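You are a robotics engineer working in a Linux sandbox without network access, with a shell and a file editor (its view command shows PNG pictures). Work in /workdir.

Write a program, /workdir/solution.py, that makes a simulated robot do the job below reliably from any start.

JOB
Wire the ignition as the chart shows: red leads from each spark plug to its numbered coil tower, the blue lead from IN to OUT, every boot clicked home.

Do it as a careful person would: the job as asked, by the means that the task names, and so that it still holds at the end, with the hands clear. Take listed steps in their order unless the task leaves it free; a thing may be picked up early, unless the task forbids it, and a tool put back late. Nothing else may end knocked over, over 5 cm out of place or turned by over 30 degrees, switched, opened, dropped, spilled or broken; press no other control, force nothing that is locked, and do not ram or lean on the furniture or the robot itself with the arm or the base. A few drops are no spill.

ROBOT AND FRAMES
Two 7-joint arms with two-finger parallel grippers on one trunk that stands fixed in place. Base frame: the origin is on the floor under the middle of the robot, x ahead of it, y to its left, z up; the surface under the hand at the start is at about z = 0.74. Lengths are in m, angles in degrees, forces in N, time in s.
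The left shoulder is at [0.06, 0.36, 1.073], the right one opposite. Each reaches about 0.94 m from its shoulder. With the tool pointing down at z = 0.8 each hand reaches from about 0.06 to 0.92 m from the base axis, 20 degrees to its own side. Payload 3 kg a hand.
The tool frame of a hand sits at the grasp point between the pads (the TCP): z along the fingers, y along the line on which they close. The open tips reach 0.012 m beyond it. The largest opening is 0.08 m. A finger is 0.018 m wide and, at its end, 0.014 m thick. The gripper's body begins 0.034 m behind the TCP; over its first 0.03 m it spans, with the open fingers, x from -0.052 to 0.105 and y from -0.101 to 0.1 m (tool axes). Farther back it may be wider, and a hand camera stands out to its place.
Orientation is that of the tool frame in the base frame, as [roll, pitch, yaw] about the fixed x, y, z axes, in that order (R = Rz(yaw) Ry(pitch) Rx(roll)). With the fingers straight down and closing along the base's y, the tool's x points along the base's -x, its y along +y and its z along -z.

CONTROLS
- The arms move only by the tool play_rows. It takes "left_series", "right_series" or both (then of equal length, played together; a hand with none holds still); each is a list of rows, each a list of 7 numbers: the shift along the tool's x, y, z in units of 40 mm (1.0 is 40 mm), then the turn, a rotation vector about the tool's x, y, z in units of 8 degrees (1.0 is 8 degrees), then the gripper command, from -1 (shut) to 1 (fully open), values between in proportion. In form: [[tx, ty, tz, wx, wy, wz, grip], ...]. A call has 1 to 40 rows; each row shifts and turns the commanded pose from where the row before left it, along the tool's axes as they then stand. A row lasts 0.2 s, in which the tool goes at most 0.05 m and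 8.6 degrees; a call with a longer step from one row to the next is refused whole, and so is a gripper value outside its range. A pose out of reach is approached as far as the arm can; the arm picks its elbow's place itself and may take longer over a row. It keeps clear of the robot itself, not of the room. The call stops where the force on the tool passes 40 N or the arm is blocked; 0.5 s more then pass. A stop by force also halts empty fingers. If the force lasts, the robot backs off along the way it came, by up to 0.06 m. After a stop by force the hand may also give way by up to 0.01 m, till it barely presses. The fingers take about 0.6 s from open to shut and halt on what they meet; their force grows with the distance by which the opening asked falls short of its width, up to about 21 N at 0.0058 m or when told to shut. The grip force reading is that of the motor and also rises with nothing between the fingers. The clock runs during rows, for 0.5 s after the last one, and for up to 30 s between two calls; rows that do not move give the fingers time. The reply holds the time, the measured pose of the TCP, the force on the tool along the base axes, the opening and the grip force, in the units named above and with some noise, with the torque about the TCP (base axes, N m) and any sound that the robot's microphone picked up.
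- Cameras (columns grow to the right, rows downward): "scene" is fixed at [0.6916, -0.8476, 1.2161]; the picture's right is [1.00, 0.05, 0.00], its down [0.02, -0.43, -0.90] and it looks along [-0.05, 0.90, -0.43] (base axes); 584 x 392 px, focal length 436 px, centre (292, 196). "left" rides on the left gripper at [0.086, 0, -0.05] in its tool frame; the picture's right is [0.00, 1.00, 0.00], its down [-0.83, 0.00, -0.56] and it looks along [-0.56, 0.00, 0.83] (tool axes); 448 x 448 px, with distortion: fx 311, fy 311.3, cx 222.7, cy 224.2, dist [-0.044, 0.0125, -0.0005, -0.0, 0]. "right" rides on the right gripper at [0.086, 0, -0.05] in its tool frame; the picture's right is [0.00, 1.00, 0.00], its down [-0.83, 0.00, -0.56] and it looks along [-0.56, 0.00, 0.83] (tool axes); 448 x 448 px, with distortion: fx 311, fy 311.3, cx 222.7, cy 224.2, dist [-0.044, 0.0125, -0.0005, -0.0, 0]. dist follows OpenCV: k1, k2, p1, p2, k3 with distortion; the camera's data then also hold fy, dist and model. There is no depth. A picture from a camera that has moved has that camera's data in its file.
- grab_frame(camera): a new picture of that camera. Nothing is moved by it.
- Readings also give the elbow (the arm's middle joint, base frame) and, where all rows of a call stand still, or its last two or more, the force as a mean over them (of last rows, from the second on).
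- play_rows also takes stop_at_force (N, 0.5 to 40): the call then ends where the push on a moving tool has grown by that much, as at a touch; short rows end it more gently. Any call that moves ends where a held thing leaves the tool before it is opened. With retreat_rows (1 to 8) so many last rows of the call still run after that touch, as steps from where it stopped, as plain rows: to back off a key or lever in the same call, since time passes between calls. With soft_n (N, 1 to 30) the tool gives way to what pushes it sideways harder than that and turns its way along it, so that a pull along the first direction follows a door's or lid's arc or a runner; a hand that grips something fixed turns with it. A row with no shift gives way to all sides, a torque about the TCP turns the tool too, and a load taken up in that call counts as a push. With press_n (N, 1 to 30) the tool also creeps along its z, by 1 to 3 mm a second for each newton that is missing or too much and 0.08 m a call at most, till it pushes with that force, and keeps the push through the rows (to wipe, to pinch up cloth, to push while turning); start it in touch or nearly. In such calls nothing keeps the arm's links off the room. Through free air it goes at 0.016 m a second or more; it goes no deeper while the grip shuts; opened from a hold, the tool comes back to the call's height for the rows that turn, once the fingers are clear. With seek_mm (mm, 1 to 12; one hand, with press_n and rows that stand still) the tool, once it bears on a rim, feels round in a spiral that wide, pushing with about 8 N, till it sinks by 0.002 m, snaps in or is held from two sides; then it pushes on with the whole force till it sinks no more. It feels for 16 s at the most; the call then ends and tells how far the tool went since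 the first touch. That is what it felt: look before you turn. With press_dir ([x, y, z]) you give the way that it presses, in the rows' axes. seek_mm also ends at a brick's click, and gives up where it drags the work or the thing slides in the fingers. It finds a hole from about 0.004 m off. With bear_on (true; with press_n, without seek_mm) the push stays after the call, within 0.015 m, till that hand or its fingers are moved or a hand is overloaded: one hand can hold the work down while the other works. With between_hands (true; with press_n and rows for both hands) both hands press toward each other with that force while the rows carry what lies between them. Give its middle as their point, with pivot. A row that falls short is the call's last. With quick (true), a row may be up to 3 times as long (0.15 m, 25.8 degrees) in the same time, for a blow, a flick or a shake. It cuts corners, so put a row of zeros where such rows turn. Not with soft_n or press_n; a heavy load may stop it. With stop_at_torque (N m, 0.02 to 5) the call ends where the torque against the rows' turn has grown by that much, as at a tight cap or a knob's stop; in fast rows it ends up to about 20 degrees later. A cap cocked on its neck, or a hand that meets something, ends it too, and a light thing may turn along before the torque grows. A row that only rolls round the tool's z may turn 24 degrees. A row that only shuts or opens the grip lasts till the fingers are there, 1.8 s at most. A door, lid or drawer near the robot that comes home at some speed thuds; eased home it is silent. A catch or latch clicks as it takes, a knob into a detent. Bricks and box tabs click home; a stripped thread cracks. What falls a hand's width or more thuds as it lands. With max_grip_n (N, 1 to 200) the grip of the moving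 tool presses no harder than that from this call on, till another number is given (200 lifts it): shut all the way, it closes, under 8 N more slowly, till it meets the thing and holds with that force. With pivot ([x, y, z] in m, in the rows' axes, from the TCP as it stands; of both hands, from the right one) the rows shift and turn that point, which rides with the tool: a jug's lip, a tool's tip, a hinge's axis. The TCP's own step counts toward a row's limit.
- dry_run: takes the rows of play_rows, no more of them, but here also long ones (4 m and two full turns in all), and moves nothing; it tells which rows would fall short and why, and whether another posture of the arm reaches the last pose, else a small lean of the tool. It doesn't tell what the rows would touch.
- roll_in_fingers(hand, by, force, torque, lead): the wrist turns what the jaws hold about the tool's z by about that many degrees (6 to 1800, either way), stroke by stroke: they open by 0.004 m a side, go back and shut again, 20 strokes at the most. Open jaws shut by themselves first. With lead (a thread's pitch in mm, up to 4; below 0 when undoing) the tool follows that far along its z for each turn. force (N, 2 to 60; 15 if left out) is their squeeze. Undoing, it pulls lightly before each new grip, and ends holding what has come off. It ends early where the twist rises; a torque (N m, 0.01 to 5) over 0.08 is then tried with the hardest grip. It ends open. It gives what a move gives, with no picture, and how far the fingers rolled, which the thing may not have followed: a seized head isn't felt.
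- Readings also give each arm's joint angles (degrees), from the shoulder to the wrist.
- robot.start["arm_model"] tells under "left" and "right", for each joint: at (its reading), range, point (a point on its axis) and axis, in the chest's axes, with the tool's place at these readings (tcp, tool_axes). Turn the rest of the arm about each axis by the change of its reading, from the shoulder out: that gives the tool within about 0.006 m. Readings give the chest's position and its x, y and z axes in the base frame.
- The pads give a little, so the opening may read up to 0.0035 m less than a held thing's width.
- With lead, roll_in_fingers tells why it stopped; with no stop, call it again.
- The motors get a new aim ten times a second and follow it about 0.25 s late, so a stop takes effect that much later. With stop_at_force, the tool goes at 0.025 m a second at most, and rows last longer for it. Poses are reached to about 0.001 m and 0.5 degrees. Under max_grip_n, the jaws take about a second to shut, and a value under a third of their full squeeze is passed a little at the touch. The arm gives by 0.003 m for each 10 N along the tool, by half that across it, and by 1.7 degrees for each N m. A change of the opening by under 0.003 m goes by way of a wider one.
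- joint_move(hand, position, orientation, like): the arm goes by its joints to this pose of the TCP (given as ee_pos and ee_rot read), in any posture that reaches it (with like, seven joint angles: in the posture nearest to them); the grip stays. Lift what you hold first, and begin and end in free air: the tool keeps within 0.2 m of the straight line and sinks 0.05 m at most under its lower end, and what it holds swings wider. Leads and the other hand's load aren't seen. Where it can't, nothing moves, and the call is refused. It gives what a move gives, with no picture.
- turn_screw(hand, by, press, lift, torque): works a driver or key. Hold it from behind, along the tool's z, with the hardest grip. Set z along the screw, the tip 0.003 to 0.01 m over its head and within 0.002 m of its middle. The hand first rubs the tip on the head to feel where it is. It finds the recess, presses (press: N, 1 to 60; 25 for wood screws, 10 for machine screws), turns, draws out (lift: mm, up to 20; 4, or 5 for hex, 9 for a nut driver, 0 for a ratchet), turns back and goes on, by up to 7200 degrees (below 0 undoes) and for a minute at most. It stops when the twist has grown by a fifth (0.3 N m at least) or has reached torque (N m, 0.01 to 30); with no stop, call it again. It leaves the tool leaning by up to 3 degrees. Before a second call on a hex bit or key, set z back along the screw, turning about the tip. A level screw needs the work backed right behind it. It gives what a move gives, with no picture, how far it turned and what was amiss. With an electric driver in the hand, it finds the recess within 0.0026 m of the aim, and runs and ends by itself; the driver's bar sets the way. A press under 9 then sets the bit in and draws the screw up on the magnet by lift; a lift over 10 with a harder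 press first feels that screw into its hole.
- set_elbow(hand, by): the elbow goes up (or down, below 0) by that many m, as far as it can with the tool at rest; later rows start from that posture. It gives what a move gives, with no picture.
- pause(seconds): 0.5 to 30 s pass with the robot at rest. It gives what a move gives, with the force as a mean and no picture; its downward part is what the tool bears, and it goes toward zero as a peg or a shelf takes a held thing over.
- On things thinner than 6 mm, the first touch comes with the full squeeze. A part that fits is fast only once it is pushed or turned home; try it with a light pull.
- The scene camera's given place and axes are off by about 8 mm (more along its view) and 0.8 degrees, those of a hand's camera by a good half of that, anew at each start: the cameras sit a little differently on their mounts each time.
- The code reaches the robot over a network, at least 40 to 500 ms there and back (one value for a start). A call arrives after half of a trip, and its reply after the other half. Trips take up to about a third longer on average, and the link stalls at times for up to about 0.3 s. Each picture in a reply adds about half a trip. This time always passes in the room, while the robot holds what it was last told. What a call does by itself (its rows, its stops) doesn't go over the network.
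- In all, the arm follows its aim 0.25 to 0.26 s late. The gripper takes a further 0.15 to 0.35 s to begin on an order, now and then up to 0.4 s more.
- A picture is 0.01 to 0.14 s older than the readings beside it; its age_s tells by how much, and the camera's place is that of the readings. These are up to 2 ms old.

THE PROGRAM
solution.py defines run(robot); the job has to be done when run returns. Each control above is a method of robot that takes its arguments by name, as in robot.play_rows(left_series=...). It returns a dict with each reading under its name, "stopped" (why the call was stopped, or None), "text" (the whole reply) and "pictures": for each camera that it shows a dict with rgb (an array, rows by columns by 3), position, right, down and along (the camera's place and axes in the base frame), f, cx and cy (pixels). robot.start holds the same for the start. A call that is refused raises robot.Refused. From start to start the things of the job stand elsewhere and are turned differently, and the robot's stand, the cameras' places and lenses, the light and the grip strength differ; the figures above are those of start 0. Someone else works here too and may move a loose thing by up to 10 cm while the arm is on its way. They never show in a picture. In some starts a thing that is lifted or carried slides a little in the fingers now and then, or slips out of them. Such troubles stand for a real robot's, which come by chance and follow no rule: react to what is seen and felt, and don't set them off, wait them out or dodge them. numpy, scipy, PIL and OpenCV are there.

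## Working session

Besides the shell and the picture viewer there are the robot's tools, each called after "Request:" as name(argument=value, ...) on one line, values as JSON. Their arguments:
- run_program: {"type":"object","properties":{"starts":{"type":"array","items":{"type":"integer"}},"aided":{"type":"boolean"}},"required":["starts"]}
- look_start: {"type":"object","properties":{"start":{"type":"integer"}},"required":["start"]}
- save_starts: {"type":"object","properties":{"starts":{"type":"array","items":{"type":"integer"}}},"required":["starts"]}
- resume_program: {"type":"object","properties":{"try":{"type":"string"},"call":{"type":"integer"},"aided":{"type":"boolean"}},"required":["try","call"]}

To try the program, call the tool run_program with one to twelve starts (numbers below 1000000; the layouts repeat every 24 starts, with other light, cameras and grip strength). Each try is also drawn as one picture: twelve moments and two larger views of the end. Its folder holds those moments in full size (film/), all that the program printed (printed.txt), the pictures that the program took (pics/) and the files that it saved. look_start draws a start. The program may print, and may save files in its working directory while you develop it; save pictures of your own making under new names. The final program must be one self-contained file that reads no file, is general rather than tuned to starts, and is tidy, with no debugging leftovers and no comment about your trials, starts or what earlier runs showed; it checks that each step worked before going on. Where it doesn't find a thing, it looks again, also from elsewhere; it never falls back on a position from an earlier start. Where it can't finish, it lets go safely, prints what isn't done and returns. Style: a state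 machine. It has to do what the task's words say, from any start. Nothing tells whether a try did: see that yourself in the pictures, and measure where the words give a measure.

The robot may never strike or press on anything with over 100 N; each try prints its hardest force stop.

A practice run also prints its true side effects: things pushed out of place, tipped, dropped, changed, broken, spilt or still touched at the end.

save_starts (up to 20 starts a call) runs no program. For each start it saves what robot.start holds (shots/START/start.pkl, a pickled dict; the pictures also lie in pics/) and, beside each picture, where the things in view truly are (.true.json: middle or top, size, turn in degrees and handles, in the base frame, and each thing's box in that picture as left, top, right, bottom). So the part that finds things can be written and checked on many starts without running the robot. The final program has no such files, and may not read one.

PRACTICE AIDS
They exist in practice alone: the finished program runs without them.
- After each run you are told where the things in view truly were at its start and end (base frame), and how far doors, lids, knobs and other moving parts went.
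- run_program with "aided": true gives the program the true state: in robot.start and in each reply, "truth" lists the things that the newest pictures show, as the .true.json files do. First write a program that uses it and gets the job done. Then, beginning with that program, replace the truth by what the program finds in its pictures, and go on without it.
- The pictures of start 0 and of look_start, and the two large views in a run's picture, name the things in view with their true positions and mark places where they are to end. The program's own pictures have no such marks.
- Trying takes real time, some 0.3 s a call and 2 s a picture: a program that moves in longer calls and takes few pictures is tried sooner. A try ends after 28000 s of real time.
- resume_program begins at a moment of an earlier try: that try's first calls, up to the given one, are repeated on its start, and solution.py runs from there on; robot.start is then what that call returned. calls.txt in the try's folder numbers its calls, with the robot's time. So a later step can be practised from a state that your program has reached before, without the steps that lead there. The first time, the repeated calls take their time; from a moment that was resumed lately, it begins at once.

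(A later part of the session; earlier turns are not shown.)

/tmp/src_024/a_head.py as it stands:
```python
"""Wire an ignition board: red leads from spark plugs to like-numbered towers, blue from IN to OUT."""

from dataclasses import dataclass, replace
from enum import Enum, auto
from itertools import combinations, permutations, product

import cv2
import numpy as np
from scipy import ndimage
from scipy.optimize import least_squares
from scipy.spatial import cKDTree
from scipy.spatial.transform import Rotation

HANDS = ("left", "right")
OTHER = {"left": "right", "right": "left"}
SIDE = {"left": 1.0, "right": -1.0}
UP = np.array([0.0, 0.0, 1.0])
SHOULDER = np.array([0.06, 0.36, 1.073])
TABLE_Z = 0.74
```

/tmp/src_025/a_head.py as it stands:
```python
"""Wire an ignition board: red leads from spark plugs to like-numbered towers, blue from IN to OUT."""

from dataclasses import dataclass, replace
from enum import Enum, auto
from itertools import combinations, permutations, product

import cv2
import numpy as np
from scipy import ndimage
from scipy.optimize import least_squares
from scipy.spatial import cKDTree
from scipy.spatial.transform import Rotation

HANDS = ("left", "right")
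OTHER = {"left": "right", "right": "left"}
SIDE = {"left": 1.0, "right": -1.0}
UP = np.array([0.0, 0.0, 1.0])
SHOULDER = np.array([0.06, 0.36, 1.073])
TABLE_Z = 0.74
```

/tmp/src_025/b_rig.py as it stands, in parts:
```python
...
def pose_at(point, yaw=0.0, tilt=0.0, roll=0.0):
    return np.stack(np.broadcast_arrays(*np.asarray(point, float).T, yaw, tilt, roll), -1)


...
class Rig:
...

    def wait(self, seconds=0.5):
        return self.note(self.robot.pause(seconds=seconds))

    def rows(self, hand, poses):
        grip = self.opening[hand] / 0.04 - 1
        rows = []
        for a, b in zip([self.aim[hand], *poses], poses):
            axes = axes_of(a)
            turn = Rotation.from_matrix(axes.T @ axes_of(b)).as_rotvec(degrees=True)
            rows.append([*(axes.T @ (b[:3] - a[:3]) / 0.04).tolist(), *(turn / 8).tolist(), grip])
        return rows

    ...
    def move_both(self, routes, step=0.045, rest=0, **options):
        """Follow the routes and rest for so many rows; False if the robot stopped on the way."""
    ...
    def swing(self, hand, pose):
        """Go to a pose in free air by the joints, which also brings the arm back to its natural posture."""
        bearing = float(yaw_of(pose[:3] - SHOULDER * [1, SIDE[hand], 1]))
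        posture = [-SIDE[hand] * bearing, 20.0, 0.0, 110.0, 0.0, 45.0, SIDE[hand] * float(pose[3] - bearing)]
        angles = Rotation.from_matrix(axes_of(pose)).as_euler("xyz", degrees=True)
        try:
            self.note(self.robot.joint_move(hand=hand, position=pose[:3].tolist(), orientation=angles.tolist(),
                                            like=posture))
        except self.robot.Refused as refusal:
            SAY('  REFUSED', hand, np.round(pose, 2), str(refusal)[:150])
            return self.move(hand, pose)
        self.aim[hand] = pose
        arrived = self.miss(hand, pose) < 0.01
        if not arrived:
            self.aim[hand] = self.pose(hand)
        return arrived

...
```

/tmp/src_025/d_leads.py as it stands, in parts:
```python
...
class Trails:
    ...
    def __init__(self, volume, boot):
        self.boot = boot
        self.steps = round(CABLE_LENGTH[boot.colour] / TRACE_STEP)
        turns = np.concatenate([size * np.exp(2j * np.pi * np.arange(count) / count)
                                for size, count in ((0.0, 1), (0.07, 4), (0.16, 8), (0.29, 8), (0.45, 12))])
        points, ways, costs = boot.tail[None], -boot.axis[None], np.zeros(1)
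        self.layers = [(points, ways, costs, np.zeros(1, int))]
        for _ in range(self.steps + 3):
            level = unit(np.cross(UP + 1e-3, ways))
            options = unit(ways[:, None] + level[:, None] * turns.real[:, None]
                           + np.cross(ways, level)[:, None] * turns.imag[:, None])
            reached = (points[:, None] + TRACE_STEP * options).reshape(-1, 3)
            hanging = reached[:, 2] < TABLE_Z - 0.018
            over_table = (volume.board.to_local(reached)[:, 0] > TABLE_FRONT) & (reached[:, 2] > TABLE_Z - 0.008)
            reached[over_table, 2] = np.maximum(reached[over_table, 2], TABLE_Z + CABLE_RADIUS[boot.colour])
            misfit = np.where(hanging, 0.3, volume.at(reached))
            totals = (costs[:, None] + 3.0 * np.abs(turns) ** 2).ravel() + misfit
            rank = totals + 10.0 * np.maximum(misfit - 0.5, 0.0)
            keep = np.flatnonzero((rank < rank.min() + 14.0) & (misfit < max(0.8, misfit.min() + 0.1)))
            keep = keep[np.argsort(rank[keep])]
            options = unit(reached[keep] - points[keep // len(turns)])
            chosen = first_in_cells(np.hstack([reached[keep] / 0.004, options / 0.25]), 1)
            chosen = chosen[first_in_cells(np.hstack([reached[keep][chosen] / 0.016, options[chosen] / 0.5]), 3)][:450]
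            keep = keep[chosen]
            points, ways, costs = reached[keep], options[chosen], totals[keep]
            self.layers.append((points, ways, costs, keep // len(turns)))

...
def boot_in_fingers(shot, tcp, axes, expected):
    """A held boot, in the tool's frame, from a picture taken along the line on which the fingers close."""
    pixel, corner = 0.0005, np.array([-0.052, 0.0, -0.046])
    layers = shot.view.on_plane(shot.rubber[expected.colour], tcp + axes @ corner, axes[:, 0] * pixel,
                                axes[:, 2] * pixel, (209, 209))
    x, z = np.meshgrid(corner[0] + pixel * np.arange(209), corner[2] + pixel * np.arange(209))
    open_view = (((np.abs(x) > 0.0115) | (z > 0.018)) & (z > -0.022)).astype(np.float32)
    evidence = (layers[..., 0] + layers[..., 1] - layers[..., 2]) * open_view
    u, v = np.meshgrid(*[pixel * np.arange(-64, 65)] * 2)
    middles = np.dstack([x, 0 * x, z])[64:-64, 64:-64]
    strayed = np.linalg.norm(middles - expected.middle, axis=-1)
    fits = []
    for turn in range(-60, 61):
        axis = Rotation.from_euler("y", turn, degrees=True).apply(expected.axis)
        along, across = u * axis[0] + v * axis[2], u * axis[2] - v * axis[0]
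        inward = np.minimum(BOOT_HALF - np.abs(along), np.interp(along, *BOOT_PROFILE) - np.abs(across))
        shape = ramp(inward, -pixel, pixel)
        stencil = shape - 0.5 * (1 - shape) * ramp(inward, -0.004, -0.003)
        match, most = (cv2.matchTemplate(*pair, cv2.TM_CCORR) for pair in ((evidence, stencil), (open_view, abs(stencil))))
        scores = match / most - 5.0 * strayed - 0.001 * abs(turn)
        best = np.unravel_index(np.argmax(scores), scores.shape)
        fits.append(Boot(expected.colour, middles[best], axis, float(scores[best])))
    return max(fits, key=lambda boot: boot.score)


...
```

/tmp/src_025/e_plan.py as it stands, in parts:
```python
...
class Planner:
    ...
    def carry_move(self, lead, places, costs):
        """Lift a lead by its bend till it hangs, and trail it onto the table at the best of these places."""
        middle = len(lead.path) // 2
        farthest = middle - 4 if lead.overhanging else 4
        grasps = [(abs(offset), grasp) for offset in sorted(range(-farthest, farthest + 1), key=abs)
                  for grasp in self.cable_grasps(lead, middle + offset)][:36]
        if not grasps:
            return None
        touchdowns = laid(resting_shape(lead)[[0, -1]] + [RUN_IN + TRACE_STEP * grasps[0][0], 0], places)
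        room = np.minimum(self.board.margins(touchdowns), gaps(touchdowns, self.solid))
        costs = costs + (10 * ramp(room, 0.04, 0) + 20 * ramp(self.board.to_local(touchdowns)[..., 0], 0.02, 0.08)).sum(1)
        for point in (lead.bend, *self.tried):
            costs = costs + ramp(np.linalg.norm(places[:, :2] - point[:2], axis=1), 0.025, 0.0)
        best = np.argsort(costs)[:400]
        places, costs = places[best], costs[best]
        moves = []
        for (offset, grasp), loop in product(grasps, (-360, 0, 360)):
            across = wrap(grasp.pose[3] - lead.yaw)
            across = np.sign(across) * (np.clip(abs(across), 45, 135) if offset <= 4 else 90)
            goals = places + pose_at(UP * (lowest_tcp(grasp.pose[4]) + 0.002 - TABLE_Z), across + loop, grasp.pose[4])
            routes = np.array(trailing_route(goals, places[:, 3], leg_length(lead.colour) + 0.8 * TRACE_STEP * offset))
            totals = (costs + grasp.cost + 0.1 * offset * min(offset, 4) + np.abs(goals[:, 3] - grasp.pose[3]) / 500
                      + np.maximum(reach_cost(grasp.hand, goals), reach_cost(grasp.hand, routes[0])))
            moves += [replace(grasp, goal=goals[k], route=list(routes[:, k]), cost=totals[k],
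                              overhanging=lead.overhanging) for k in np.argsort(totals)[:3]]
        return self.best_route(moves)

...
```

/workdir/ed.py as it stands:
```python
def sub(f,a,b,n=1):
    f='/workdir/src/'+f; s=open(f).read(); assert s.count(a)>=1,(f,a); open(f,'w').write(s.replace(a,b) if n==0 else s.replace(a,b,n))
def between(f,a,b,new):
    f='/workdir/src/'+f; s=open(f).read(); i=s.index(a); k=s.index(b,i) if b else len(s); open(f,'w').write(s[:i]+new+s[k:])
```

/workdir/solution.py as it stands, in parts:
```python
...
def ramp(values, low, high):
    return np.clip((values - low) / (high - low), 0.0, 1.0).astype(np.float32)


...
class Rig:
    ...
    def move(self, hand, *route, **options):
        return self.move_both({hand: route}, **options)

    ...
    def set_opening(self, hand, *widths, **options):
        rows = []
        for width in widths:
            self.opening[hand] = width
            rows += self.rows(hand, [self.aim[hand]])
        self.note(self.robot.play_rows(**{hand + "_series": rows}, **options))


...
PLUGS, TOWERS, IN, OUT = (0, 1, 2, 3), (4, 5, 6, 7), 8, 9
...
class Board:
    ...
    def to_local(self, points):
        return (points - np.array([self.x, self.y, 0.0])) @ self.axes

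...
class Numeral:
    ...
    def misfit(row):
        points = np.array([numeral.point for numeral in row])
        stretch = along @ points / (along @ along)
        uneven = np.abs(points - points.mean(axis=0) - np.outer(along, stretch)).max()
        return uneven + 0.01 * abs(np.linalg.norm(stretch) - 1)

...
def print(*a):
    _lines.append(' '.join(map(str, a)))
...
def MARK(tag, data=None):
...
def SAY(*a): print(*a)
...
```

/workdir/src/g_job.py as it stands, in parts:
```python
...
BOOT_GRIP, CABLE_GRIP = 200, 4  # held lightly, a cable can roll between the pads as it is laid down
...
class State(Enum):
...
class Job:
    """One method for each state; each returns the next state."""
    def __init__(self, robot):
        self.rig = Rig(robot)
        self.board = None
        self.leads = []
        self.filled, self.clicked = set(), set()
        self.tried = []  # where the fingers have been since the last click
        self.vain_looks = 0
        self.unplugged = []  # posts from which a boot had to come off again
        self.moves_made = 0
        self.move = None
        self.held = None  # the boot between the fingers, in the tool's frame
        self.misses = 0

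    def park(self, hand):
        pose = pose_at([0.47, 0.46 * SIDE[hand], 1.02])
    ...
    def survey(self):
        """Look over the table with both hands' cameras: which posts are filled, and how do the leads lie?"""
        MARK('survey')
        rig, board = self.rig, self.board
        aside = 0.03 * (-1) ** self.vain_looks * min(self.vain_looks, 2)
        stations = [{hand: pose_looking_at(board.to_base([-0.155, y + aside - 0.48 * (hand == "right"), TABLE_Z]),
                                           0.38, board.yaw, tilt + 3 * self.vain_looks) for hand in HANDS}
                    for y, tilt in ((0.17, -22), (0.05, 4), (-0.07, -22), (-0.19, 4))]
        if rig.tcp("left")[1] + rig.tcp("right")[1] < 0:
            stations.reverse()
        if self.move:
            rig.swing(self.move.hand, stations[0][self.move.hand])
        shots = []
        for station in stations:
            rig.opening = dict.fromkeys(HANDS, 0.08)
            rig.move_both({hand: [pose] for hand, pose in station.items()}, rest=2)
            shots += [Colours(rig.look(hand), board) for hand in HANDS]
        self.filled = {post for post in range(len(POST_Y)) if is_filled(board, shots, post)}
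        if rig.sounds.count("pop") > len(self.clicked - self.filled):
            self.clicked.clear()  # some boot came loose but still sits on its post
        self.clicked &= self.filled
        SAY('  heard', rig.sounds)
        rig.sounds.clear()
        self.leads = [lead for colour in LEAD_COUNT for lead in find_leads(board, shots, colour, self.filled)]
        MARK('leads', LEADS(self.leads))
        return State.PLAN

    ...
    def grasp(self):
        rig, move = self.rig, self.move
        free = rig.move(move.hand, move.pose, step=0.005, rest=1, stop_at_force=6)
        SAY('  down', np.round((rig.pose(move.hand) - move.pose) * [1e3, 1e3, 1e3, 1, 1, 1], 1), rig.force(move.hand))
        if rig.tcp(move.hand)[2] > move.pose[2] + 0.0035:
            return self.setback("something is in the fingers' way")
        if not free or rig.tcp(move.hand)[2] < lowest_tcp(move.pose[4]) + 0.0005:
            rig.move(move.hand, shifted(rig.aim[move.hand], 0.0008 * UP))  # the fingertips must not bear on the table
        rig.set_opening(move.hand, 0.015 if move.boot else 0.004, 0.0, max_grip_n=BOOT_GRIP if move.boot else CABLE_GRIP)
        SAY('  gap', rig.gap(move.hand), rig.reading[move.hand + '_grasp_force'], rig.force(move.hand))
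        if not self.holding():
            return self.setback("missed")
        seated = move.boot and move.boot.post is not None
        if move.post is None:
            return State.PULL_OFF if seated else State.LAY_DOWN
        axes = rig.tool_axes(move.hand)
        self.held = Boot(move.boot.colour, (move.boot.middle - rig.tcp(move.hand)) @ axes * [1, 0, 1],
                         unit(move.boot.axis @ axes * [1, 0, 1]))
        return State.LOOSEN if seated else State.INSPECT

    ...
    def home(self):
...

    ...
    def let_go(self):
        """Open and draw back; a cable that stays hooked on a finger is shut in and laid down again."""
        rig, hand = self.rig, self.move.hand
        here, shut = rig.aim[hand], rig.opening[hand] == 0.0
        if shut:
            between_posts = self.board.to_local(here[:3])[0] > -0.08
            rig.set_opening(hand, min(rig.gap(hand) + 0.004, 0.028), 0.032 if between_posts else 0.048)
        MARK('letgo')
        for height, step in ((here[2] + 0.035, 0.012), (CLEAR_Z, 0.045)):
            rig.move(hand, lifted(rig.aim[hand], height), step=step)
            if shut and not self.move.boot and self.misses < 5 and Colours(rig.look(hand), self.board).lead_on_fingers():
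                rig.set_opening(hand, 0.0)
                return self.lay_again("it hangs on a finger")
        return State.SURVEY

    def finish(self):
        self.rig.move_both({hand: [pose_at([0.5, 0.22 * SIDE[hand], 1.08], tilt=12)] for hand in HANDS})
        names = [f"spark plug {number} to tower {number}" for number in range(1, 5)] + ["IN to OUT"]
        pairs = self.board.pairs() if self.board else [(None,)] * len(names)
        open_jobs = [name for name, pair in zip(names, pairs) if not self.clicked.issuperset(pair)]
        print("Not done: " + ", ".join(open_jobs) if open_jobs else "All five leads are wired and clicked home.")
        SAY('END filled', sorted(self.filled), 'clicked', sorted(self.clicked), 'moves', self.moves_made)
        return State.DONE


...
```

View /workdir/runs/025_start7/film.png

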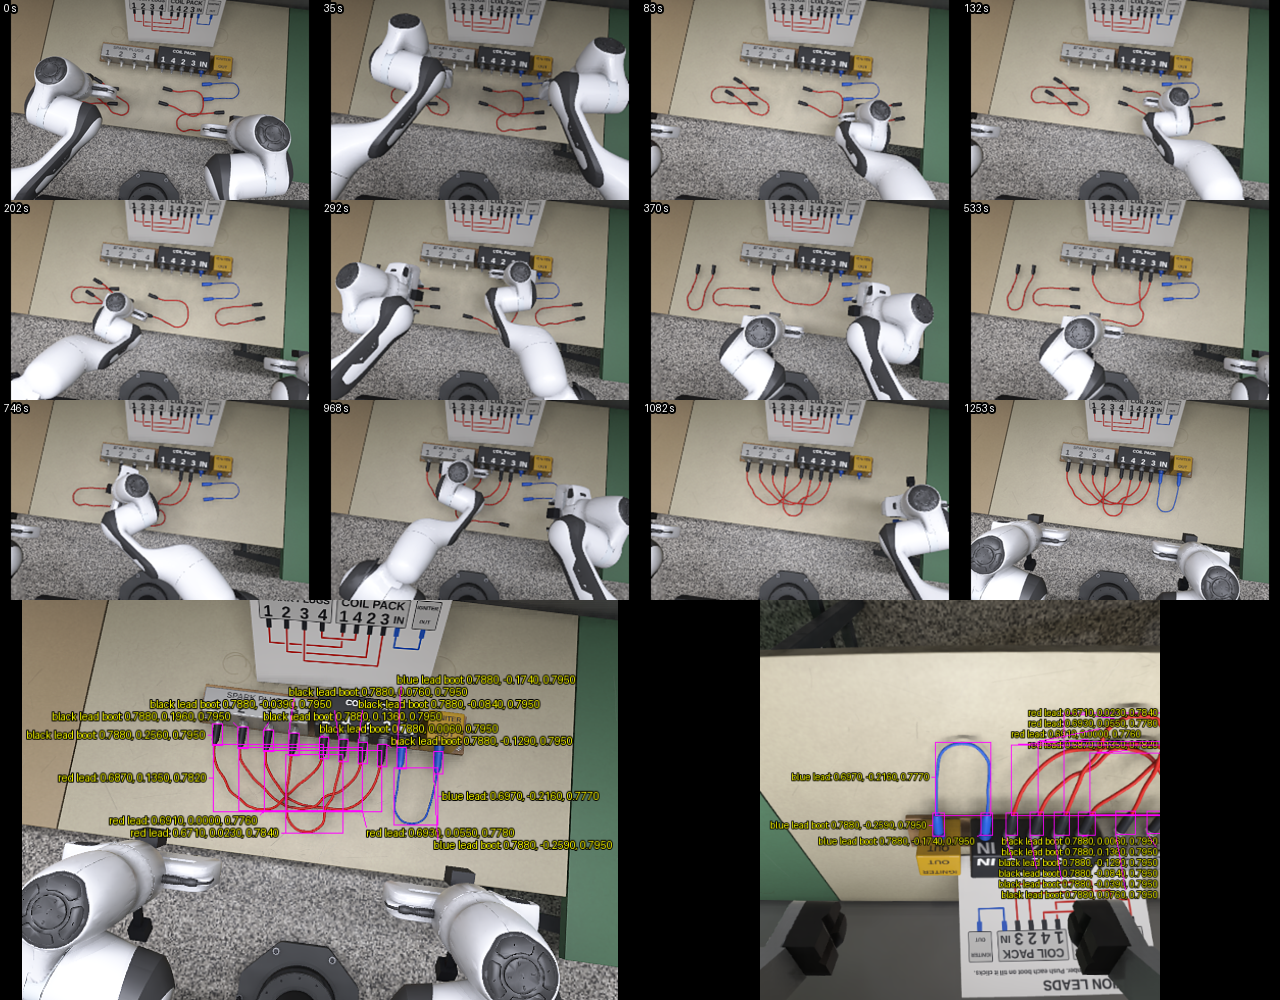

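```bash
cd /workdir && python - <<'E'
from ed import *
sub('d_leads.py','''            keep = np.flatnonzero((rank < rank.min() + 14.0) & (misfit < max(0.8, misfit.min() + 0.1)))
''','''            keep = np.flatnonzero(rank < rank.min() + 14.0)
            keep = keep[misfit[keep] < max(0.8, misfit[keep].min() + 0.1)]
''')
sub('b_rig.py','''        except self.robot.Refused as refusal:
            SAY('  REFUSED', hand, np.round(pose, 2), str(refusal)[:150])
''','''        except self.robot.Refused:
            SAY('  REFUSED', hand, np.round(pose, 2))
''')
between('b_rig.py','    def wait(self','    def rows(self','')
between('g_job.py','    def finish(self):',None,'''    def after_refusal(self, state, refusal):
        """Let go and look anew; give up if the robot keeps refusing."""
        print(f"refused in {state.name}: {refusal}")
        self.refusals += 1
        if state is State.FINISH:
            return State.DONE
        return State.LET_GO if self.move and self.refusals < 6 else State.FINISH

    def finish(self):
        """Say how the job stands, and take the open hands clear."""
        names = [f"spark plug {number} to tower {number}" for number in range(1, 5)] + ["IN to OUT"]
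        pairs = self.board.pairs() if self.board else [(None,)] * len(names)
        open_jobs = [name for name, pair in zip(names, pairs) if not self.clicked.issuperset(pair)]
        print("Not done: " + ", ".join(open_jobs) if open_jobs else "All five leads are wired and clicked home.")
        self.rig.opening = dict.fromkeys(HANDS, WIDEST)
        self.rig.move_both({hand: [pose_at([0.5, 0.22 * SIDE[hand], 1.08], tilt=12)] for hand in HANDS})
        SAY('END filled', sorted(self.filled), 'clicked', sorted(self.clicked), 'moves', self.moves_made)
        return State.DONE


def run(robot):
    job, state = Job(robot), State.FIND_BOARD
    while state is not State.DONE:
        try:
            state = getattr(job, state.name.lower())()
        except robot.Refused as refusal:
            state = job.after_refusal(state, refusal)
''')
sub('g_job.py','        self.misses = 0\n\n','        self.misses = 0  # repeated steps within this move\n        self.refusals = 0\n\n')
sub('g_job.py','dict.fromkeys(HANDS, 0.08)','dict.fromkeys(HANDS, WIDEST)')
sub('b_rig.py','dict.fromkeys(HANDS, 0.08)','dict.fromkeys(HANDS, WIDEST)')
sub('b_rig.py','self.opening[hand] / 0.04 - 1','2 * self.opening[hand] / WIDEST - 1')
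sub('a_head.py','TABLE_Z = 0.74\n','WIDEST = 0.08  # opening of the fingers\nTABLE_Z = 0.74\n')
sub('a_head.py','''"""Wire an ignition board: red leads from spark plugs to like-numbered towers, blue from IN to OUT."""''','''"""Wire an ignition board: red leads from spark plugs to like-numbered towers, blue from IN to OUT.

A state machine (class Job) finds the board by its numerals. Then, over and over, it surveys the table, plans one
move and makes it: laying a lead out in the open, or plugging in one boot. A boot counts as home only if its click
was heard and the later surveys still show it on its post.
"""''')
E
python build.py final; python -m pyflakes solution.py 2>&1 | head; awk 'length>120{print FILENAME": "FNR": "length}' solution.py
python - <<'E'
import ast,re,collections
s=open('/workdir/solution.py').read(); t=ast.parse(s)
words=collections.Counter(re.findall(r'\w+',s))
names=set()
for n in ast.walk(t):
    if isinstance(n,(ast.FunctionDef,ast.ClassDef)): names.add(n.name)
    if isinstance(n,ast.Name) and isinstance(n.ctx,ast.Store): names.add(n.id)
    if isinstance(n,ast.Attribute) and isinstance(n.ctx,ast.Store): names.add(n.attr)
    if isinstance(n,ast.alias): names.add((n.asname or n.name).split('.')[-1])
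print([n for n in names if words[n]<2])
for f in ast.walk(t):
    if isinstance(f,ast.FunctionDef):
        st={n.id for n in ast.walk(f) if isinstance(n,ast.Name) and isinstance(n.ctx,ast.Store)}|{a.arg for a in f.args.args}
        ld={n.id for n in ast.walk(f) if isinstance(n,ast.Name) and isinstance(n.ctx,ast.Load)}
        if st-ld-{'_','self'}: print(f.name,st-ld)
import builtins
defined=names|set(dir(builtins))|{a.arg for n in ast.walk(t) if isinstance(n,ast.arguments) for a in n.args+[x for x in (n.vararg,n.kwarg) if x]}
print({n.id for n in ast.walk(t) if isinstance(n,ast.Name)}-defined)
E
grep -n -i -E "truth|pickle|open\(|MARK|SAY" solution.py
```

```text
1610 lines
python3.13: No module named pyflakes
solution.py: 802: 123
solution.py: 1082: 122
solution.py: 1420: 121
solution.py: 1580: 121
['lay_down', 'finish', 'pull_off', 'inspect', 'loosen', 'find_board', 'approach', 'let_go', 'push_from_behind', 'check_edge', 'insert', 'run']
__init__ {'layers', '_'}
set()
204:        knots, marks = {}, {}
210:            marks[hand] = np.concatenate([[0.0], np.cumsum(spans + 1e-6)])
211:        count = int(np.ceil(max(m[-1] for m in marks.values())))
214:        return {hand: list(np.array([np.interp(progress * marks[hand][-1], marks[hand], column)
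1594:        """Say how the job stands, and take the open hands clear."""
```

```bash
cd /workdir && python - <<'E'
from ed import *
sub('d_leads.py','''        match, most = (cv2.matchTemplate(*pair, cv2.TM_CCORR) for pair in ((evidence, stencil), (open_view, abs(stencil))))
''','''        match = cv2.matchTemplate(evidence, stencil, cv2.TM_CCORR)
        most = cv2.matchTemplate(open_view, abs(stencil), cv2.TM_CCORR)
''')
sub('e_plan.py','''        costs = costs + (10 * ramp(room, 0.04, 0) + 20 * ramp(self.board.to_local(touchdowns)[..., 0], 0.02, 0.08)).sum(1)
''','''        behind_face = self.board.to_local(touchdowns)[..., 0]
        costs = costs + (10 * ramp(room, 0.04, 0) + 20 * ramp(behind_face, 0.02, 0.08)).sum(axis=1)
''')
sub('g_job.py','''        rig.set_opening(move.hand, 0.015 if move.boot else 0.004, 0.0, max_grip_n=BOOT_GRIP if move.boot else CABLE_GRIP)
''','''        touch, squeeze = (0.015, BOOT_GRIP) if move.boot else (0.004, CABLE_GRIP)
        rig.set_opening(move.hand, touch, 0.0, max_grip_n=squeeze)
''')
sub('g_job.py','''        MARK('letgo')
''','''        may_hook = shut and not self.move.boot and self.misses < 5
        MARK('letgo')
''')
sub('g_job.py','if shut and not self.move.boot and self.misses < 5 and Colours','if may_hook and Colours')
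E
python build.py final;  awk 'length>120{print FILENAME": "FNR": "length}' solution.py; python build.py; cp -r src /tmp/src_029
```

```text
1614 lines
1698 lines
```

Request:
run_program(starts=[240,243,245,253,255,259,244,246,248,250,257,258])

```text
start 240: the program ran to its end; ended at 1232 s after 555 calls; force stops 0; side effects: none; picture: runs/029_start240/film.png
truly, at the start (base frame, m): red lead middle [0.638, 0.23, 0.748]; black lead boot middle [0.579, 0.347, 0.749], turned 11.0 degrees; black lead boot middle [0.673, 0.351, 0.75], turned 3.0 degrees; red lead middle [0.56, -0.119, 0.744]; black lead boot middle [0.579, 0.005, 0.749], turned -26.0 degrees; black lead boot middle [0.644, -0.026, 0.749], turned -25.0 degrees; red lead middle [0.656, -0.255, 0.744]; black lead boot middle [0.647, -0.377, 0.749], turned -171.0 degrees; black lead boot middle [0.718, -0.366, 0.749], turned -171.0 degrees; red lead middle [0.668, 0.18, 0.744]; black lead boot middle [0.68, 0.056, 0.749], turned -158.0 degrees; black lead boot middle [0.746, 0.084, 0.749], turned -157.0 degrees; blue lead middle [0.754, -0.362, 0.751]; blue lead boot middle [0.708, -0.275, 0.749], turned 10.0 degrees; blue lead boot middle [0.779, -0.263, 0.749], turned 10.0 degrees
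truly, at the end (base frame, m): red lead middle [0.671, -0.03, 0.779]; black lead boot middle [0.788, 0.026, 0.795], turned -90.0 degrees; black lead boot middle [0.788, -0.089, 0.795], turned -90.0 degrees; red lead middle [0.691, -0.047, 0.775]; black lead boot middle [0.788, 0.086, 0.795], turned -90.0 degrees; black lead boot middle [0.788, -0.179, 0.795], turned -90.0 degrees; red lead middle [0.686, 0.078, 0.779]; black lead boot middle [0.788, -0.044, 0.795], turned -90.0 degrees; black lead boot middle [0.788, 0.206, 0.795], turned -90.0 degrees; red lead middle [0.693, 0.005, 0.778]; black lead boot middle [0.788, -0.134, 0.795], turned -90.0 degrees; black lead boot middle [0.788, 0.146, 0.795], turned -90.0 degrees; blue lead middle [0.696, -0.259, 0.789]; blue lead boot middle [0.788, -0.224, 0.795], turned -90.0 degrees; blue lead boot middle [0.788, -0.309, 0.795], turned -90.0 degrees
END filled [0, 1, 2, 3, 4, 5, 6, 7, 8, 9] clicked [0, 1, 2, 3, 4, 5, 6, 7, 8, 9] moves 17 real 2168 cpu 283

start 243: the program ran to its end; ended at 1820 s after 693 calls; force stops 1, the hardest at 40 N; side effects: none; picture: runs/029_start243/film.png
truly, at the start (base frame, m): red lead middle [0.666, 0.187, 0.744]; black lead boot middle [0.645, 0.31, 0.749], turned -7.0 degrees; black lead boot middle [0.717, 0.301, 0.749], turned -7.0 degrees; red lead middle [0.613, -0.14, 0.747]; black lead boot middle [0.58, -0.017, 0.749], turned 1.0 degrees; black lead boot middle [0.648, -0.024, 0.749], turned 1.0 degrees; red lead middle [0.641, -0.285, 0.746]; black lead boot middle [0.604, -0.404, 0.749], turned 179.0 degrees; black lead boot middle [0.679, -0.404, 0.749], turned -179.0 degrees; red lead middle [0.743, 0.331, 0.744]; black lead boot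 middle [0.676, 0.226, 0.749], turned 164.0 degrees; black lead boot middle [0.745, 0.206, 0.749], turned 164.0 degrees; blue lead middle [0.738, -0.238, 0.744]; blue lead boot middle [0.697, -0.146, 0.749], turned 3.0 degrees; blue lead boot middle [0.769, -0.142, 0.749], turned 3.0 degrees
truly, at the end (base frame, m): red lead middle [0.671, 0.021, 0.78]; black lead boot middle [0.788, 0.076, 0.795], turned -90.0 degrees; black lead boot middle [0.788, -0.039, 0.795], turned -90.0 degrees; red lead middle [0.693, 0.055, 0.778]; black lead boot middle [0.788, 0.196, 0.795], turned -90.0 degrees; black lead boot middle [0.788, -0.084, 0.795], turned -90.0 degrees; red lead middle [0.691, 0.003, 0.778]; black lead boot middle [0.788, 0.136, 0.795], turned 90.0 degrees; black lead boot middle [0.788, -0.129, 0.795], turned 90.0 degrees; red lead middle [0.686, 0.13, 0.779]; black lead boot middle [0.788, 0.006, 0.795], turned -90.0 degrees; black lead boot middle [0.788, 0.256, 0.795], turned -90.0 degrees; blue lead middle [0.696, -0.215, 0.78]; blue lead boot middle [0.788, -0.174, 0.795], turned -90.0 degrees; blue lead boot middle [0.788, -0.259, 0.795], turned -90.0 degrees
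END filled [0, 1, 2, 3, 4, 5, 6, 7, 8, 9] clicked [0, 1, 2, 3, 4, 5, 6, 7, 8, 9] moves 22 real 2675 cpu 350

start 245: the program ran to its end; ended at 1300 s after 582 calls; force stops 0; side effects: none; picture: runs/029_start245/film.png
truly, at the start (base frame, m): red lead middle [0.545, 0.167, 0.744]; black lead boot middle [0.569, 0.289, 0.749], turned -28.0 degrees; black lead boot middle [0.633, 0.256, 0.749], turned -28.0 degrees; red lead middle [0.564, -0.052, 0.744]; black lead boot middle [0.572, 0.072, 0.749], turned -20.0 degrees; black lead boot middle [0.64, 0.047, 0.749], turned -20.0 degrees; red lead middle [0.663, -0.271, 0.746]; black lead boot middle [0.58, -0.365, 0.749], turned 154.0 degrees; black lead boot middle [0.644, -0.393, 0.749], turned 154.0 degrees; red lead middle [0.713, 0.395, 0.744]; black lead boot middle [0.682, 0.274, 0.749], turned -178.0 degrees; black lead boot middle [0.754, 0.277, 0.749], turned -178.0 degrees; blue lead middle [0.657, -0.202, 0.745]; blue lead boot middle [0.68, -0.106, 0.749], turned -35.0 degrees; blue lead boot middle [0.741, -0.144, 0.75], turned -37.0 degrees
truly, at the end (base frame, m): red lead middle [0.693, 0.055, 0.779]; black lead boot middle [0.788, 0.196, 0.795], turned -90.0 degrees; black lead boot middle [0.788, -0.084, 0.795], turned -90.0 degrees; red lead middle [0.691, 0.003, 0.776]; black lead boot middle [0.788, 0.136, 0.795], turned -90.0 degrees; black lead boot middle [0.788, -0.129, 0.795], turned -90.0 degrees; red lead middle [0.671, 0.018, 0.783]; black lead boot middle [0.788, 0.076, 0.795], turned 90.0 degrees; black lead boot middle [0.788, -0.039, 0.795], turned 90.0 degrees; red lead middle [0.686, 0.131, 0.779]; black lead boot middle [0.788, 0.006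, 0.795], turned -90.0 degrees; black lead boot middle [0.788, 0.256, 0.795], turned -90.0 degrees; blue lead middle [0.696, -0.216, 0.781]; blue lead boot middle [0.788, -0.174, 0.795], turned -90.0 degrees; blue lead boot middle [0.788, -0.259, 0.795], turned -90.0 degrees
END filled [0, 1, 2, 3, 4, 5, 6, 7, 8, 9] clicked [0, 1, 2, 3, 4, 5, 6, 7, 8, 9] moves 18 real 2201 cpu 291

start 253: the program ran to its end; ended at 1376 s after 556 calls; force stops 0; side effects: none; picture: runs/029_start253/film.png
truly, at the start (base frame, m): red lead middle [0.703, 0.191, 0.744]; black lead boot middle [0.647, 0.303, 0.749], turned 10.0 degrees; black lead boot middle [0.718, 0.315, 0.749], turned 10.0 degrees; red lead middle [0.619, -0.042, 0.744]; black lead boot middle [0.597, 0.08, 0.749], turned -7.0 degrees; black lead boot middle [0.668, 0.072, 0.749], turned -7.0 degrees; red lead middle [0.572, -0.298, 0.746]; black lead boot middle [0.594, -0.422, 0.749], turned -152.0 degrees; black lead boot middle [0.672, -0.377, 0.75], turned -145.0 degrees; red lead middle [0.735, 0.274, 0.744]; black lead boot middle [0.715, 0.151, 0.749], turned -172.0 degrees; black lead boot middle [0.787, 0.161, 0.749], turned -173.0 degrees; blue lead middle [0.662, -0.301, 0.744]; blue lead boot middle [0.621, -0.216, 0.749], turned 4.0 degrees; blue lead boot middle [0.679, -0.2, 0.749], turned 7.0 degrees
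truly, at the end (base frame, m): red lead middle [0.694, 0.055, 0.776]; black lead boot middle [0.788, 0.196, 0.795], turned -90.0 degrees; black lead boot middle [0.788, -0.084, 0.795], turned -90.0 degrees; red lead middle [0.691, 0.003, 0.774]; black lead boot middle [0.788, 0.136, 0.795], turned -90.0 degrees; black lead boot middle [0.788, -0.129, 0.795], turned -90.0 degrees; red lead middle [0.671, 0.02, 0.778]; black lead boot middle [0.788, -0.039, 0.795], turned -90.0 degrees; black lead boot middle [0.788, 0.076, 0.795], turned -90.0 degrees; red lead middle [0.687, 0.131, 0.777]; black lead boot middle [0.788, 0.006, 0.795], turned -90.0 degrees; black lead boot middle [0.788, 0.256, 0.795], turned -90.0 degrees; blue lead middle [0.696, -0.215, 0.78]; blue lead boot middle [0.788, -0.174, 0.795], turned -90.0 degrees; blue lead boot middle [0.788, -0.259, 0.795], turned -90.0 degrees
END filled [0, 1, 2, 3, 4, 5, 6, 7, 8, 9] clicked [0, 1, 2, 3, 4, 5, 6, 7, 8, 9] moves 17 real 2316 cpu 289

start 255: the program ran to its end; ended at 1345 s after 584 calls; force stops 0; side effects: none; picture: runs/029_start255/film.png
truly, at the start (base frame, m): red lead middle [0.63, 0.238, 0.744]; black lead boot middle [0.573, 0.353, 0.749], turned 10.0 degrees; black lead boot middle [0.657, 0.359, 0.749], turned 6.0 degrees; red lead middle [0.601, -0.131, 0.746]; black lead boot middle [0.596, -0.006, 0.749], turned -14.0 degrees; black lead boot middle [0.665, -0.024, 0.749], turned -14.0 degrees; red lead middle [0.617, -0.209, 0.746]; black lead boot middle [0.567, -0.324, 0.749], turned 174.0 degrees; black lead boot middle [0.639, -0.331, 0.749], turned 173.0 degrees; red lead middle [0.709, 0.26, 0.749]; black lead boot middle [0.792, 0.177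, 0.766], turned -122.0 degrees; black lead boot middle [0.785, 0.176, 0.749], turned -153.0 degrees; blue lead middle [0.698, -0.354, 0.744]; blue lead boot middle [0.723, -0.256, 0.749], turned -35.0 degrees; blue lead boot middle [0.781, -0.298, 0.749], turned -35.0 degrees
truly, at the end (base frame, m): red lead middle [0.687, 0.08, 0.777]; black lead boot middle [0.788, 0.206, 0.795], turned -90.0 degrees; black lead boot middle [0.788, -0.044, 0.795], turned -90.0 degrees; red lead middle [0.691, -0.047, 0.774]; black lead boot middle [0.788, 0.086, 0.795], turned -90.0 degrees; black lead boot middle [0.788, -0.179, 0.795], turned -90.0 degrees; red lead middle [0.694, 0.005, 0.776]; black lead boot middle [0.788, -0.134, 0.795], turned -90.0 degrees; black lead boot middle [0.788, 0.146, 0.795], turned -90.0 degrees; red lead middle [0.671, -0.03, 0.779]; black lead boot middle [0.788, -0.089, 0.795], turned -90.0 degrees; black lead boot middle [0.788, 0.026, 0.795], turned -90.0 degrees; blue lead middle [0.696, -0.265, 0.78]; blue lead boot middle [0.788, -0.224, 0.795], turned -90.0 degrees; blue lead boot middle [0.788, -0.309, 0.795], turned -90.0 degrees
END filled [0, 1, 2, 3, 4, 5, 6, 7, 8, 9] clicked [0, 1, 2, 3, 4, 5, 6, 7, 8, 9] moves 18 real 2244 cpu 306

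start 259: the program ran to its end; ended at 1267 s after 502 calls; force stops 0; side effects: none; picture: runs/029_start259/film.png
truly, at the start (base frame, m): red lead middle [0.592, 0.306, 0.744]; black lead boot middle [0.599, 0.43, 0.749], turned -20.0 degrees; black lead boot middle [0.667, 0.405, 0.749], turned -20.0 degrees; red lead middle [0.612, -0.051, 0.744]; black lead boot middle [0.632, 0.072, 0.749], turned -26.0 degrees; black lead boot middle [0.696, 0.04, 0.749], turned -26.0 degrees; red lead middle [0.53, -0.237, 0.743]; black lead boot middle [0.572, -0.354, 0.749], turned -144.0 degrees; black lead boot middle [0.63, -0.312, 0.749], turned -144.0 degrees; red lead middle [0.725, 0.316, 0.744]; black lead boot middle [0.702, 0.194, 0.749], turned -174.0 degrees; black lead boot middle [0.774, 0.202, 0.749], turned -174.0 degrees; blue lead middle [0.755, -0.306, 0.744]; blue lead boot middle [0.693, -0.227, 0.749], turned 17.0 degrees; blue lead boot middle [0.762, -0.206, 0.749], turned 17.0 degrees
truly, at the end (base frame, m): red lead middle [0.694, 0.055, 0.777]; black lead boot middle [0.788, 0.196, 0.795], turned -90.0 degrees; black lead boot middle [0.788, -0.084, 0.795], turned -90.0 degrees; red lead middle [0.691, 0.003, 0.774]; black lead boot middle [0.788, 0.136, 0.795], turned -90.0 degrees; black lead boot middle [0.788, -0.129, 0.795], turned -90.0 degrees; red lead middle [0.671, 0.019, 0.779]; black lead boot middle [0.788, -0.039, 0.795], turned -90.0 degrees; black lead boot middle [0.788, 0.076, 0.795], turned -90.0 degrees; red lead middle [0.687, 0.131, 0.777]; black lead boot middle [0.788, 0.006, 0.795], turned -90.0 degrees; black lead boot middle [0.788, 0.256, 0.795], turned -90.0 degrees; blue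 lead middle [0.696, -0.215, 0.78]; blue lead boot middle [0.788, -0.174, 0.795], turned -90.0 degrees; blue lead boot middle [0.788, -0.259, 0.795], turned -90.0 degrees
END filled [0, 1, 2, 3, 4, 5, 6, 7, 8, 9] clicked [0, 1, 2, 3, 4, 5, 6, 7, 8, 9] moves 15 real 2106 cpu 253

start 244: the program ran to its end; ended at 1566 s after 543 calls; force stops 0; side effects: none; picture: runs/029_start244/film.png
truly, at the start (base frame, m): red lead middle [0.645, 0.239, 0.744]; black lead boot middle [0.6, 0.327, 0.749], turned 35.0 degrees; black lead boot middle [0.659, 0.368, 0.749], turned 35.0 degrees; red lead middle [0.598, -0.035, 0.744]; black lead boot middle [0.612, 0.089, 0.749], turned -23.0 degrees; black lead boot middle [0.678, 0.061, 0.749], turned -23.0 degrees; red lead middle [0.655, -0.304, 0.745]; black lead boot middle [0.603, -0.404, 0.749], turned 155.0 degrees; black lead boot middle [0.668, -0.435, 0.749], turned 155.0 degrees; red lead middle [0.693, 0.306, 0.748]; black lead boot middle [0.611, 0.21, 0.749], turned 159.0 degrees; black lead boot middle [0.679, 0.184, 0.749], turned 159.0 degrees; blue lead middle [0.711, -0.347, 0.744]; blue lead boot middle [0.7, -0.247, 0.749], turned -14.0 degrees; blue lead boot middle [0.77, -0.265, 0.749], turned -14.0 degrees
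truly, at the end (base frame, m): red lead middle [0.699, 0.065, 0.774]; black lead boot middle [0.788, 0.196, 0.795], turned -90.0 degrees; black lead boot middle [0.788, -0.084, 0.795], turned -90.0 degrees; red lead middle [0.692, 0.003, 0.772]; black lead boot middle [0.788, 0.136, 0.795], turned -90.0 degrees; black lead boot middle [0.788, -0.129, 0.795], turned -90.0 degrees; red lead middle [0.675, -0.003, 0.78]; black lead boot middle [0.788, -0.039, 0.795], turned -90.0 degrees; black lead boot middle [0.788, 0.076, 0.795], turned -90.0 degrees; red lead middle [0.687, 0.132, 0.777]; black lead boot middle [0.788, 0.006, 0.795], turned -90.0 degrees; black lead boot middle [0.788, 0.256, 0.795], turned -90.0 degrees; blue lead middle [0.696, -0.215, 0.78]; blue lead boot middle [0.788, -0.174, 0.795], turned -90.0 degrees; blue lead boot middle [0.788, -0.259, 0.795], turned -90.0 degrees
END filled [0, 1, 2, 3, 4, 5, 6, 7, 8, 9] clicked [0, 1, 2, 3, 4, 5, 6, 7, 8, 9] moves 16 real 2393 cpu 261

start 246: the program ran to its end; ended at 1154 s after 514 calls; force stops 0; side effects: none; picture: runs/029_start246/film.png
truly, at the start (base frame, m): red lead middle [0.641, 0.204, 0.744]; black lead boot middle [0.591, 0.313, 0.749], turned 13.0 degrees; black lead boot middle [0.661, 0.33, 0.749], turned 13.0 degrees; red lead middle [0.663, -0.088, 0.744]; black lead boot middle [0.572, -0.001, 0.749], turned 29.0 degrees; black lead boot middle [0.635, 0.034, 0.749], turned 29.0 degrees; red lead middle [0.671, -0.368, 0.744]; black lead boot middle [0.649, -0.491, 0.749], turned -173.0 degrees; black lead boot middle [0.721, -0.483, 0.749], turned -174.0 degrees; red lead middle [0.733, 0.273, 0.744]; black lead boot middle [0.689, 0.157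, 0.749], turned 176.0 degrees; black lead boot middle [0.761, 0.152, 0.749], turned 176.0 degrees; blue lead middle [0.728, -0.411, 0.744]; blue lead boot middle [0.691, -0.337, 0.749], turned 9.0 degrees; blue lead boot middle [0.762, -0.325, 0.749], turned 9.0 degrees
truly, at the end (base frame, m): red lead middle [0.695, 0.007, 0.776]; black lead boot middle [0.788, 0.146, 0.795], turned -90.0 degrees; black lead boot middle [0.788, -0.134, 0.795], turned -90.0 degrees; red lead middle [0.691, -0.047, 0.774]; black lead boot middle [0.788, 0.086, 0.795], turned -90.0 degrees; black lead boot middle [0.788, -0.179, 0.795], turned -90.0 degrees; red lead middle [0.671, -0.03, 0.779]; black lead boot middle [0.788, -0.089, 0.795], turned -90.0 degrees; black lead boot middle [0.788, 0.026, 0.795], turned -90.0 degrees; red lead middle [0.687, 0.08, 0.776]; black lead boot middle [0.788, -0.044, 0.795], turned -90.0 degrees; black lead boot middle [0.788, 0.206, 0.795], turned -90.0 degrees; blue lead middle [0.709, -0.254, 0.785]; blue lead boot middle [0.788, -0.224, 0.795], turned -90.0 degrees; blue lead boot middle [0.788, -0.309, 0.795], turned -90.0 degrees
END filled [0, 1, 2, 3, 4, 5, 6, 7, 8, 9] clicked [0, 1, 2, 3, 4, 5, 6, 7, 8, 9] moves 16 real 1987 cpu 273

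start 248: the program ran to its end; ended at 1648 s after 643 calls; force stops 0; side effects: none; picture: runs/029_start248/film.png
truly, at the start (base frame, m): red lead middle [0.642, 0.257, 0.744]; black lead boot middle [0.586, 0.363, 0.749], turned 17.0 degrees; black lead boot middle [0.655, 0.385, 0.749], turned 17.0 degrees; red lead middle [0.677, -0.109, 0.751]; black lead boot middle [0.661, -0.034, 0.749], turned 34.0 degrees; black lead boot middle [0.721, 0.006, 0.749], turned 33.0 degrees; red lead middle [0.662, -0.206, 0.744]; black lead boot middle [0.576, -0.296, 0.749], turned 153.0 degrees; black lead boot middle [0.64, -0.329, 0.749], turned 153.0 degrees; red lead middle [0.717, 0.298, 0.744]; black lead boot middle [0.689, 0.177, 0.749], turned -176.0 degrees; black lead boot middle [0.761, 0.181, 0.749], turned -176.0 degrees; blue lead middle [0.694, -0.274, 0.744]; blue lead boot middle [0.679, -0.175, 0.749], turned -12.0 degrees; blue lead boot middle [0.749, -0.189, 0.749], turned -12.0 degrees
truly, at the end (base frame, m): red lead middle [0.694, 0.06, 0.778]; black lead boot middle [0.788, 0.196, 0.795], turned -90.0 degrees; black lead boot middle [0.788, -0.084, 0.795], turned -90.0 degrees; red lead middle [0.699, 0.016, 0.776]; black lead boot middle [0.788, 0.136, 0.795], turned -90.0 degrees; black lead boot middle [0.788, -0.129, 0.795], turned -90.0 degrees; red lead middle [0.671, 0.02, 0.781]; black lead boot middle [0.788, -0.039, 0.795], turned -90.0 degrees; black lead boot middle [0.788, 0.076, 0.795], turned -90.0 degrees; red lead middle [0.686, 0.13, 0.778]; black lead boot middle [0.788, 0.006, 0.795], turned -90.0 degrees; black lead boot middle [0.788, 0.256, 0.795], turned -90.0 degrees; blue lead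 middle [0.696, -0.215, 0.78]; blue lead boot middle [0.788, -0.174, 0.795], turned -90.0 degrees; blue lead boot middle [0.788, -0.259, 0.795], turned -90.0 degrees
END filled [0, 1, 2, 3, 4, 5, 6, 7, 8, 9] clicked [0, 1, 2, 3, 4, 5, 6, 7, 8, 9] moves 20 real 2728 cpu 344

start 250: the program ran to its end; ended at 1369 s after 565 calls; force stops 0; side effects: none; picture: runs/029_start250/film.png
truly, at the start (base frame, m): red lead middle [0.608, 0.187, 0.744]; black lead boot middle [0.568, 0.304, 0.749], turned 0.0 degrees; black lead boot middle [0.64, 0.303, 0.749], turned 0.0 degrees; red lead middle [0.671, -0.028, 0.744]; black lead boot middle [0.57, 0.046, 0.749], turned 37.0 degrees; black lead boot middle [0.627, 0.089, 0.749], turned 37.0 degrees; red lead middle [0.66, -0.229, 0.744]; black lead boot middle [0.652, -0.331, 0.749], turned 169.0 degrees; black lead boot middle [0.722, -0.344, 0.749], turned 169.0 degrees; red lead middle [0.66, 0.339, 0.744]; black lead boot middle [0.613, 0.224, 0.749], turned 174.0 degrees; black lead boot middle [0.684, 0.217, 0.749], turned 174.0 degrees; blue lead middle [0.682, -0.264, 0.751]; blue lead boot middle [0.678, -0.161, 0.749], turned -24.0 degrees; blue lead boot middle [0.744, -0.191, 0.749], turned -24.0 degrees
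truly, at the end (base frame, m): red lead middle [0.673, 0.017, 0.78]; black lead boot middle [0.788, 0.076, 0.795], turned -90.0 degrees; black lead boot middle [0.788, -0.039, 0.795], turned -90.0 degrees; red lead middle [0.691, 0.004, 0.773]; black lead boot middle [0.788, 0.136, 0.795], turned -90.0 degrees; black lead boot middle [0.788, -0.129, 0.795], turned -90.0 degrees; red lead middle [0.696, 0.048, 0.779]; black lead boot middle [0.788, -0.084, 0.795], turned -90.0 degrees; black lead boot middle [0.788, 0.196, 0.795], turned -90.0 degrees; red lead middle [0.686, 0.131, 0.781]; black lead boot middle [0.788, 0.006, 0.795], turned -90.0 degrees; black lead boot middle [0.788, 0.256, 0.795], turned -90.0 degrees; blue lead middle [0.696, -0.225, 0.785]; blue lead boot middle [0.788, -0.174, 0.795], turned -90.0 degrees; blue lead boot middle [0.788, -0.259, 0.795], turned -90.0 degrees
END filled [0, 1, 2, 3, 4, 5, 6, 7, 8, 9] clicked [0, 1, 2, 3, 4, 5, 6, 7, 8, 9] moves 17 real 2379 cpu 296

start 257: the program ran to its end; ended at 1500 s after 658 calls; force stops 0; side effects: none; picture: runs/029_start257/film.png
truly, at the start (base frame, m): red lead middle [0.675, 0.182, 0.744]; black lead boot middle [0.587, 0.271, 0.749], turned 28.0 degrees; black lead boot middle [0.651, 0.304, 0.749], turned 28.0 degrees; red lead middle [0.685, -0.097, 0.744]; black lead boot middle [0.658, -0.002, 0.749], turned 24.0 degrees; black lead boot middle [0.724, 0.027, 0.749], turned 23.0 degrees; red lead middle [0.586, -0.194, 0.744]; black lead boot middle [0.551, -0.313, 0.749], turned -179.0 degrees; black lead boot middle [0.623, -0.313, 0.749], turned -179.0 degrees; red lead middle [0.657, 0.331, 0.744]; black lead boot middle [0.684, 0.209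, 0.749], turned -150.0 degrees; black lead boot middle [0.747, 0.245, 0.749], turned -150.0 degrees; blue lead middle [0.753, -0.247, 0.744]; blue lead boot middle [0.714, -0.154, 0.749], turned 1.0 degrees; blue lead boot middle [0.786, -0.152, 0.749], turned 2.0 degrees
truly, at the end (base frame, m): red lead middle [0.672, 0.02, 0.777]; black lead boot middle [0.788, 0.076, 0.795], turned -90.0 degrees; black lead boot middle [0.788, -0.039, 0.795], turned -90.0 degrees; red lead middle [0.7, 0.065, 0.773]; black lead boot middle [0.788, 0.196, 0.795], turned -90.0 degrees; black lead boot middle [0.788, -0.084, 0.795], turned -90.0 degrees; red lead middle [0.693, 0.004, 0.77]; black lead boot middle [0.788, -0.129, 0.795], turned -90.0 degrees; black lead boot middle [0.788, 0.136, 0.795], turned -90.0 degrees; red lead middle [0.687, 0.13, 0.776]; black lead boot middle [0.788, 0.006, 0.795], turned -90.0 degrees; black lead boot middle [0.788, 0.256, 0.795], turned -90.0 degrees; blue lead middle [0.696, -0.215, 0.78]; blue lead boot middle [0.788, -0.174, 0.795], turned -90.0 degrees; blue lead boot middle [0.788, -0.259, 0.795], turned -90.0 degrees
END filled [0, 1, 2, 3, 4, 5, 6, 7, 8, 9] clicked [0, 1, 2, 3, 4, 5, 6, 7, 8, 9] moves 20 real 2486 cpu 342

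start 258: the program did not end by itself; ended at 615 s after 280 calls; force stops 0; side effects: none; picture: runs/029_start258/film.png
truly, at the start (base frame, m): red lead middle [0.597, 0.237, 0.744]; black lead boot middle [0.557, 0.355, 0.749], turned 2.0 degrees; black lead boot middle [0.629, 0.358, 0.749], turned 2.0 degrees; red lead middle [0.712, -0.052, 0.744]; black lead boot middle [0.646, 0.054, 0.749], turned 15.0 degrees; black lead boot middle [0.716, 0.072, 0.749], turned 15.0 degrees; red lead middle [0.63, -0.214, 0.744]; black lead boot middle [0.59, -0.328, 0.749], turned 173.0 degrees; black lead boot middle [0.662, -0.337, 0.749], turned 173.0 degrees; red lead middle [0.685, 0.311, 0.744]; black lead boot middle [0.685, 0.182, 0.749], turned -155.0 degrees; black lead boot middle [0.75, 0.212, 0.749], turned -155.0 degrees; blue lead middle [0.696, -0.31, 0.745]; blue lead boot middle [0.683, -0.203, 0.749], turned -31.0 degrees; blue lead boot middle [0.744, -0.241, 0.749], turned -31.0 degrees
truly, at the end (base frame, m): red lead middle [0.693, 0.055, 0.78]; black lead boot middle [0.788, 0.196, 0.795], turned -90.0 degrees; black lead boot middle [0.788, -0.084, 0.795], turned -90.0 degrees; red lead middle [0.69, 0.003, 0.777]; black lead boot middle [0.788, 0.136, 0.795], turned -90.0 degrees; black lead boot middle [0.788, -0.129, 0.795], turned -90.0 degrees; red lead middle [0.613, -0.35, 0.744]; black lead boot middle [0.609, -0.473, 0.749], turned -169.0 degrees; black lead boot middle [0.678, -0.458, 0.749], turned -173.0 degrees; red lead middle [0.685, 0.309, 0.744]; black lead boot middle [0.687, 0.178, 0.749], turned -157.0 degrees; black lead boot middle [0.75, 0.212, 0.749], turned -155.0 degrees; blue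 lead middle [0.685, -0.299, 0.745]; blue lead boot middle [0.688, -0.188, 0.749], turned -39.0 degrees; blue lead boot middle [0.745, -0.24, 0.749], turned -39.0 degrees
```

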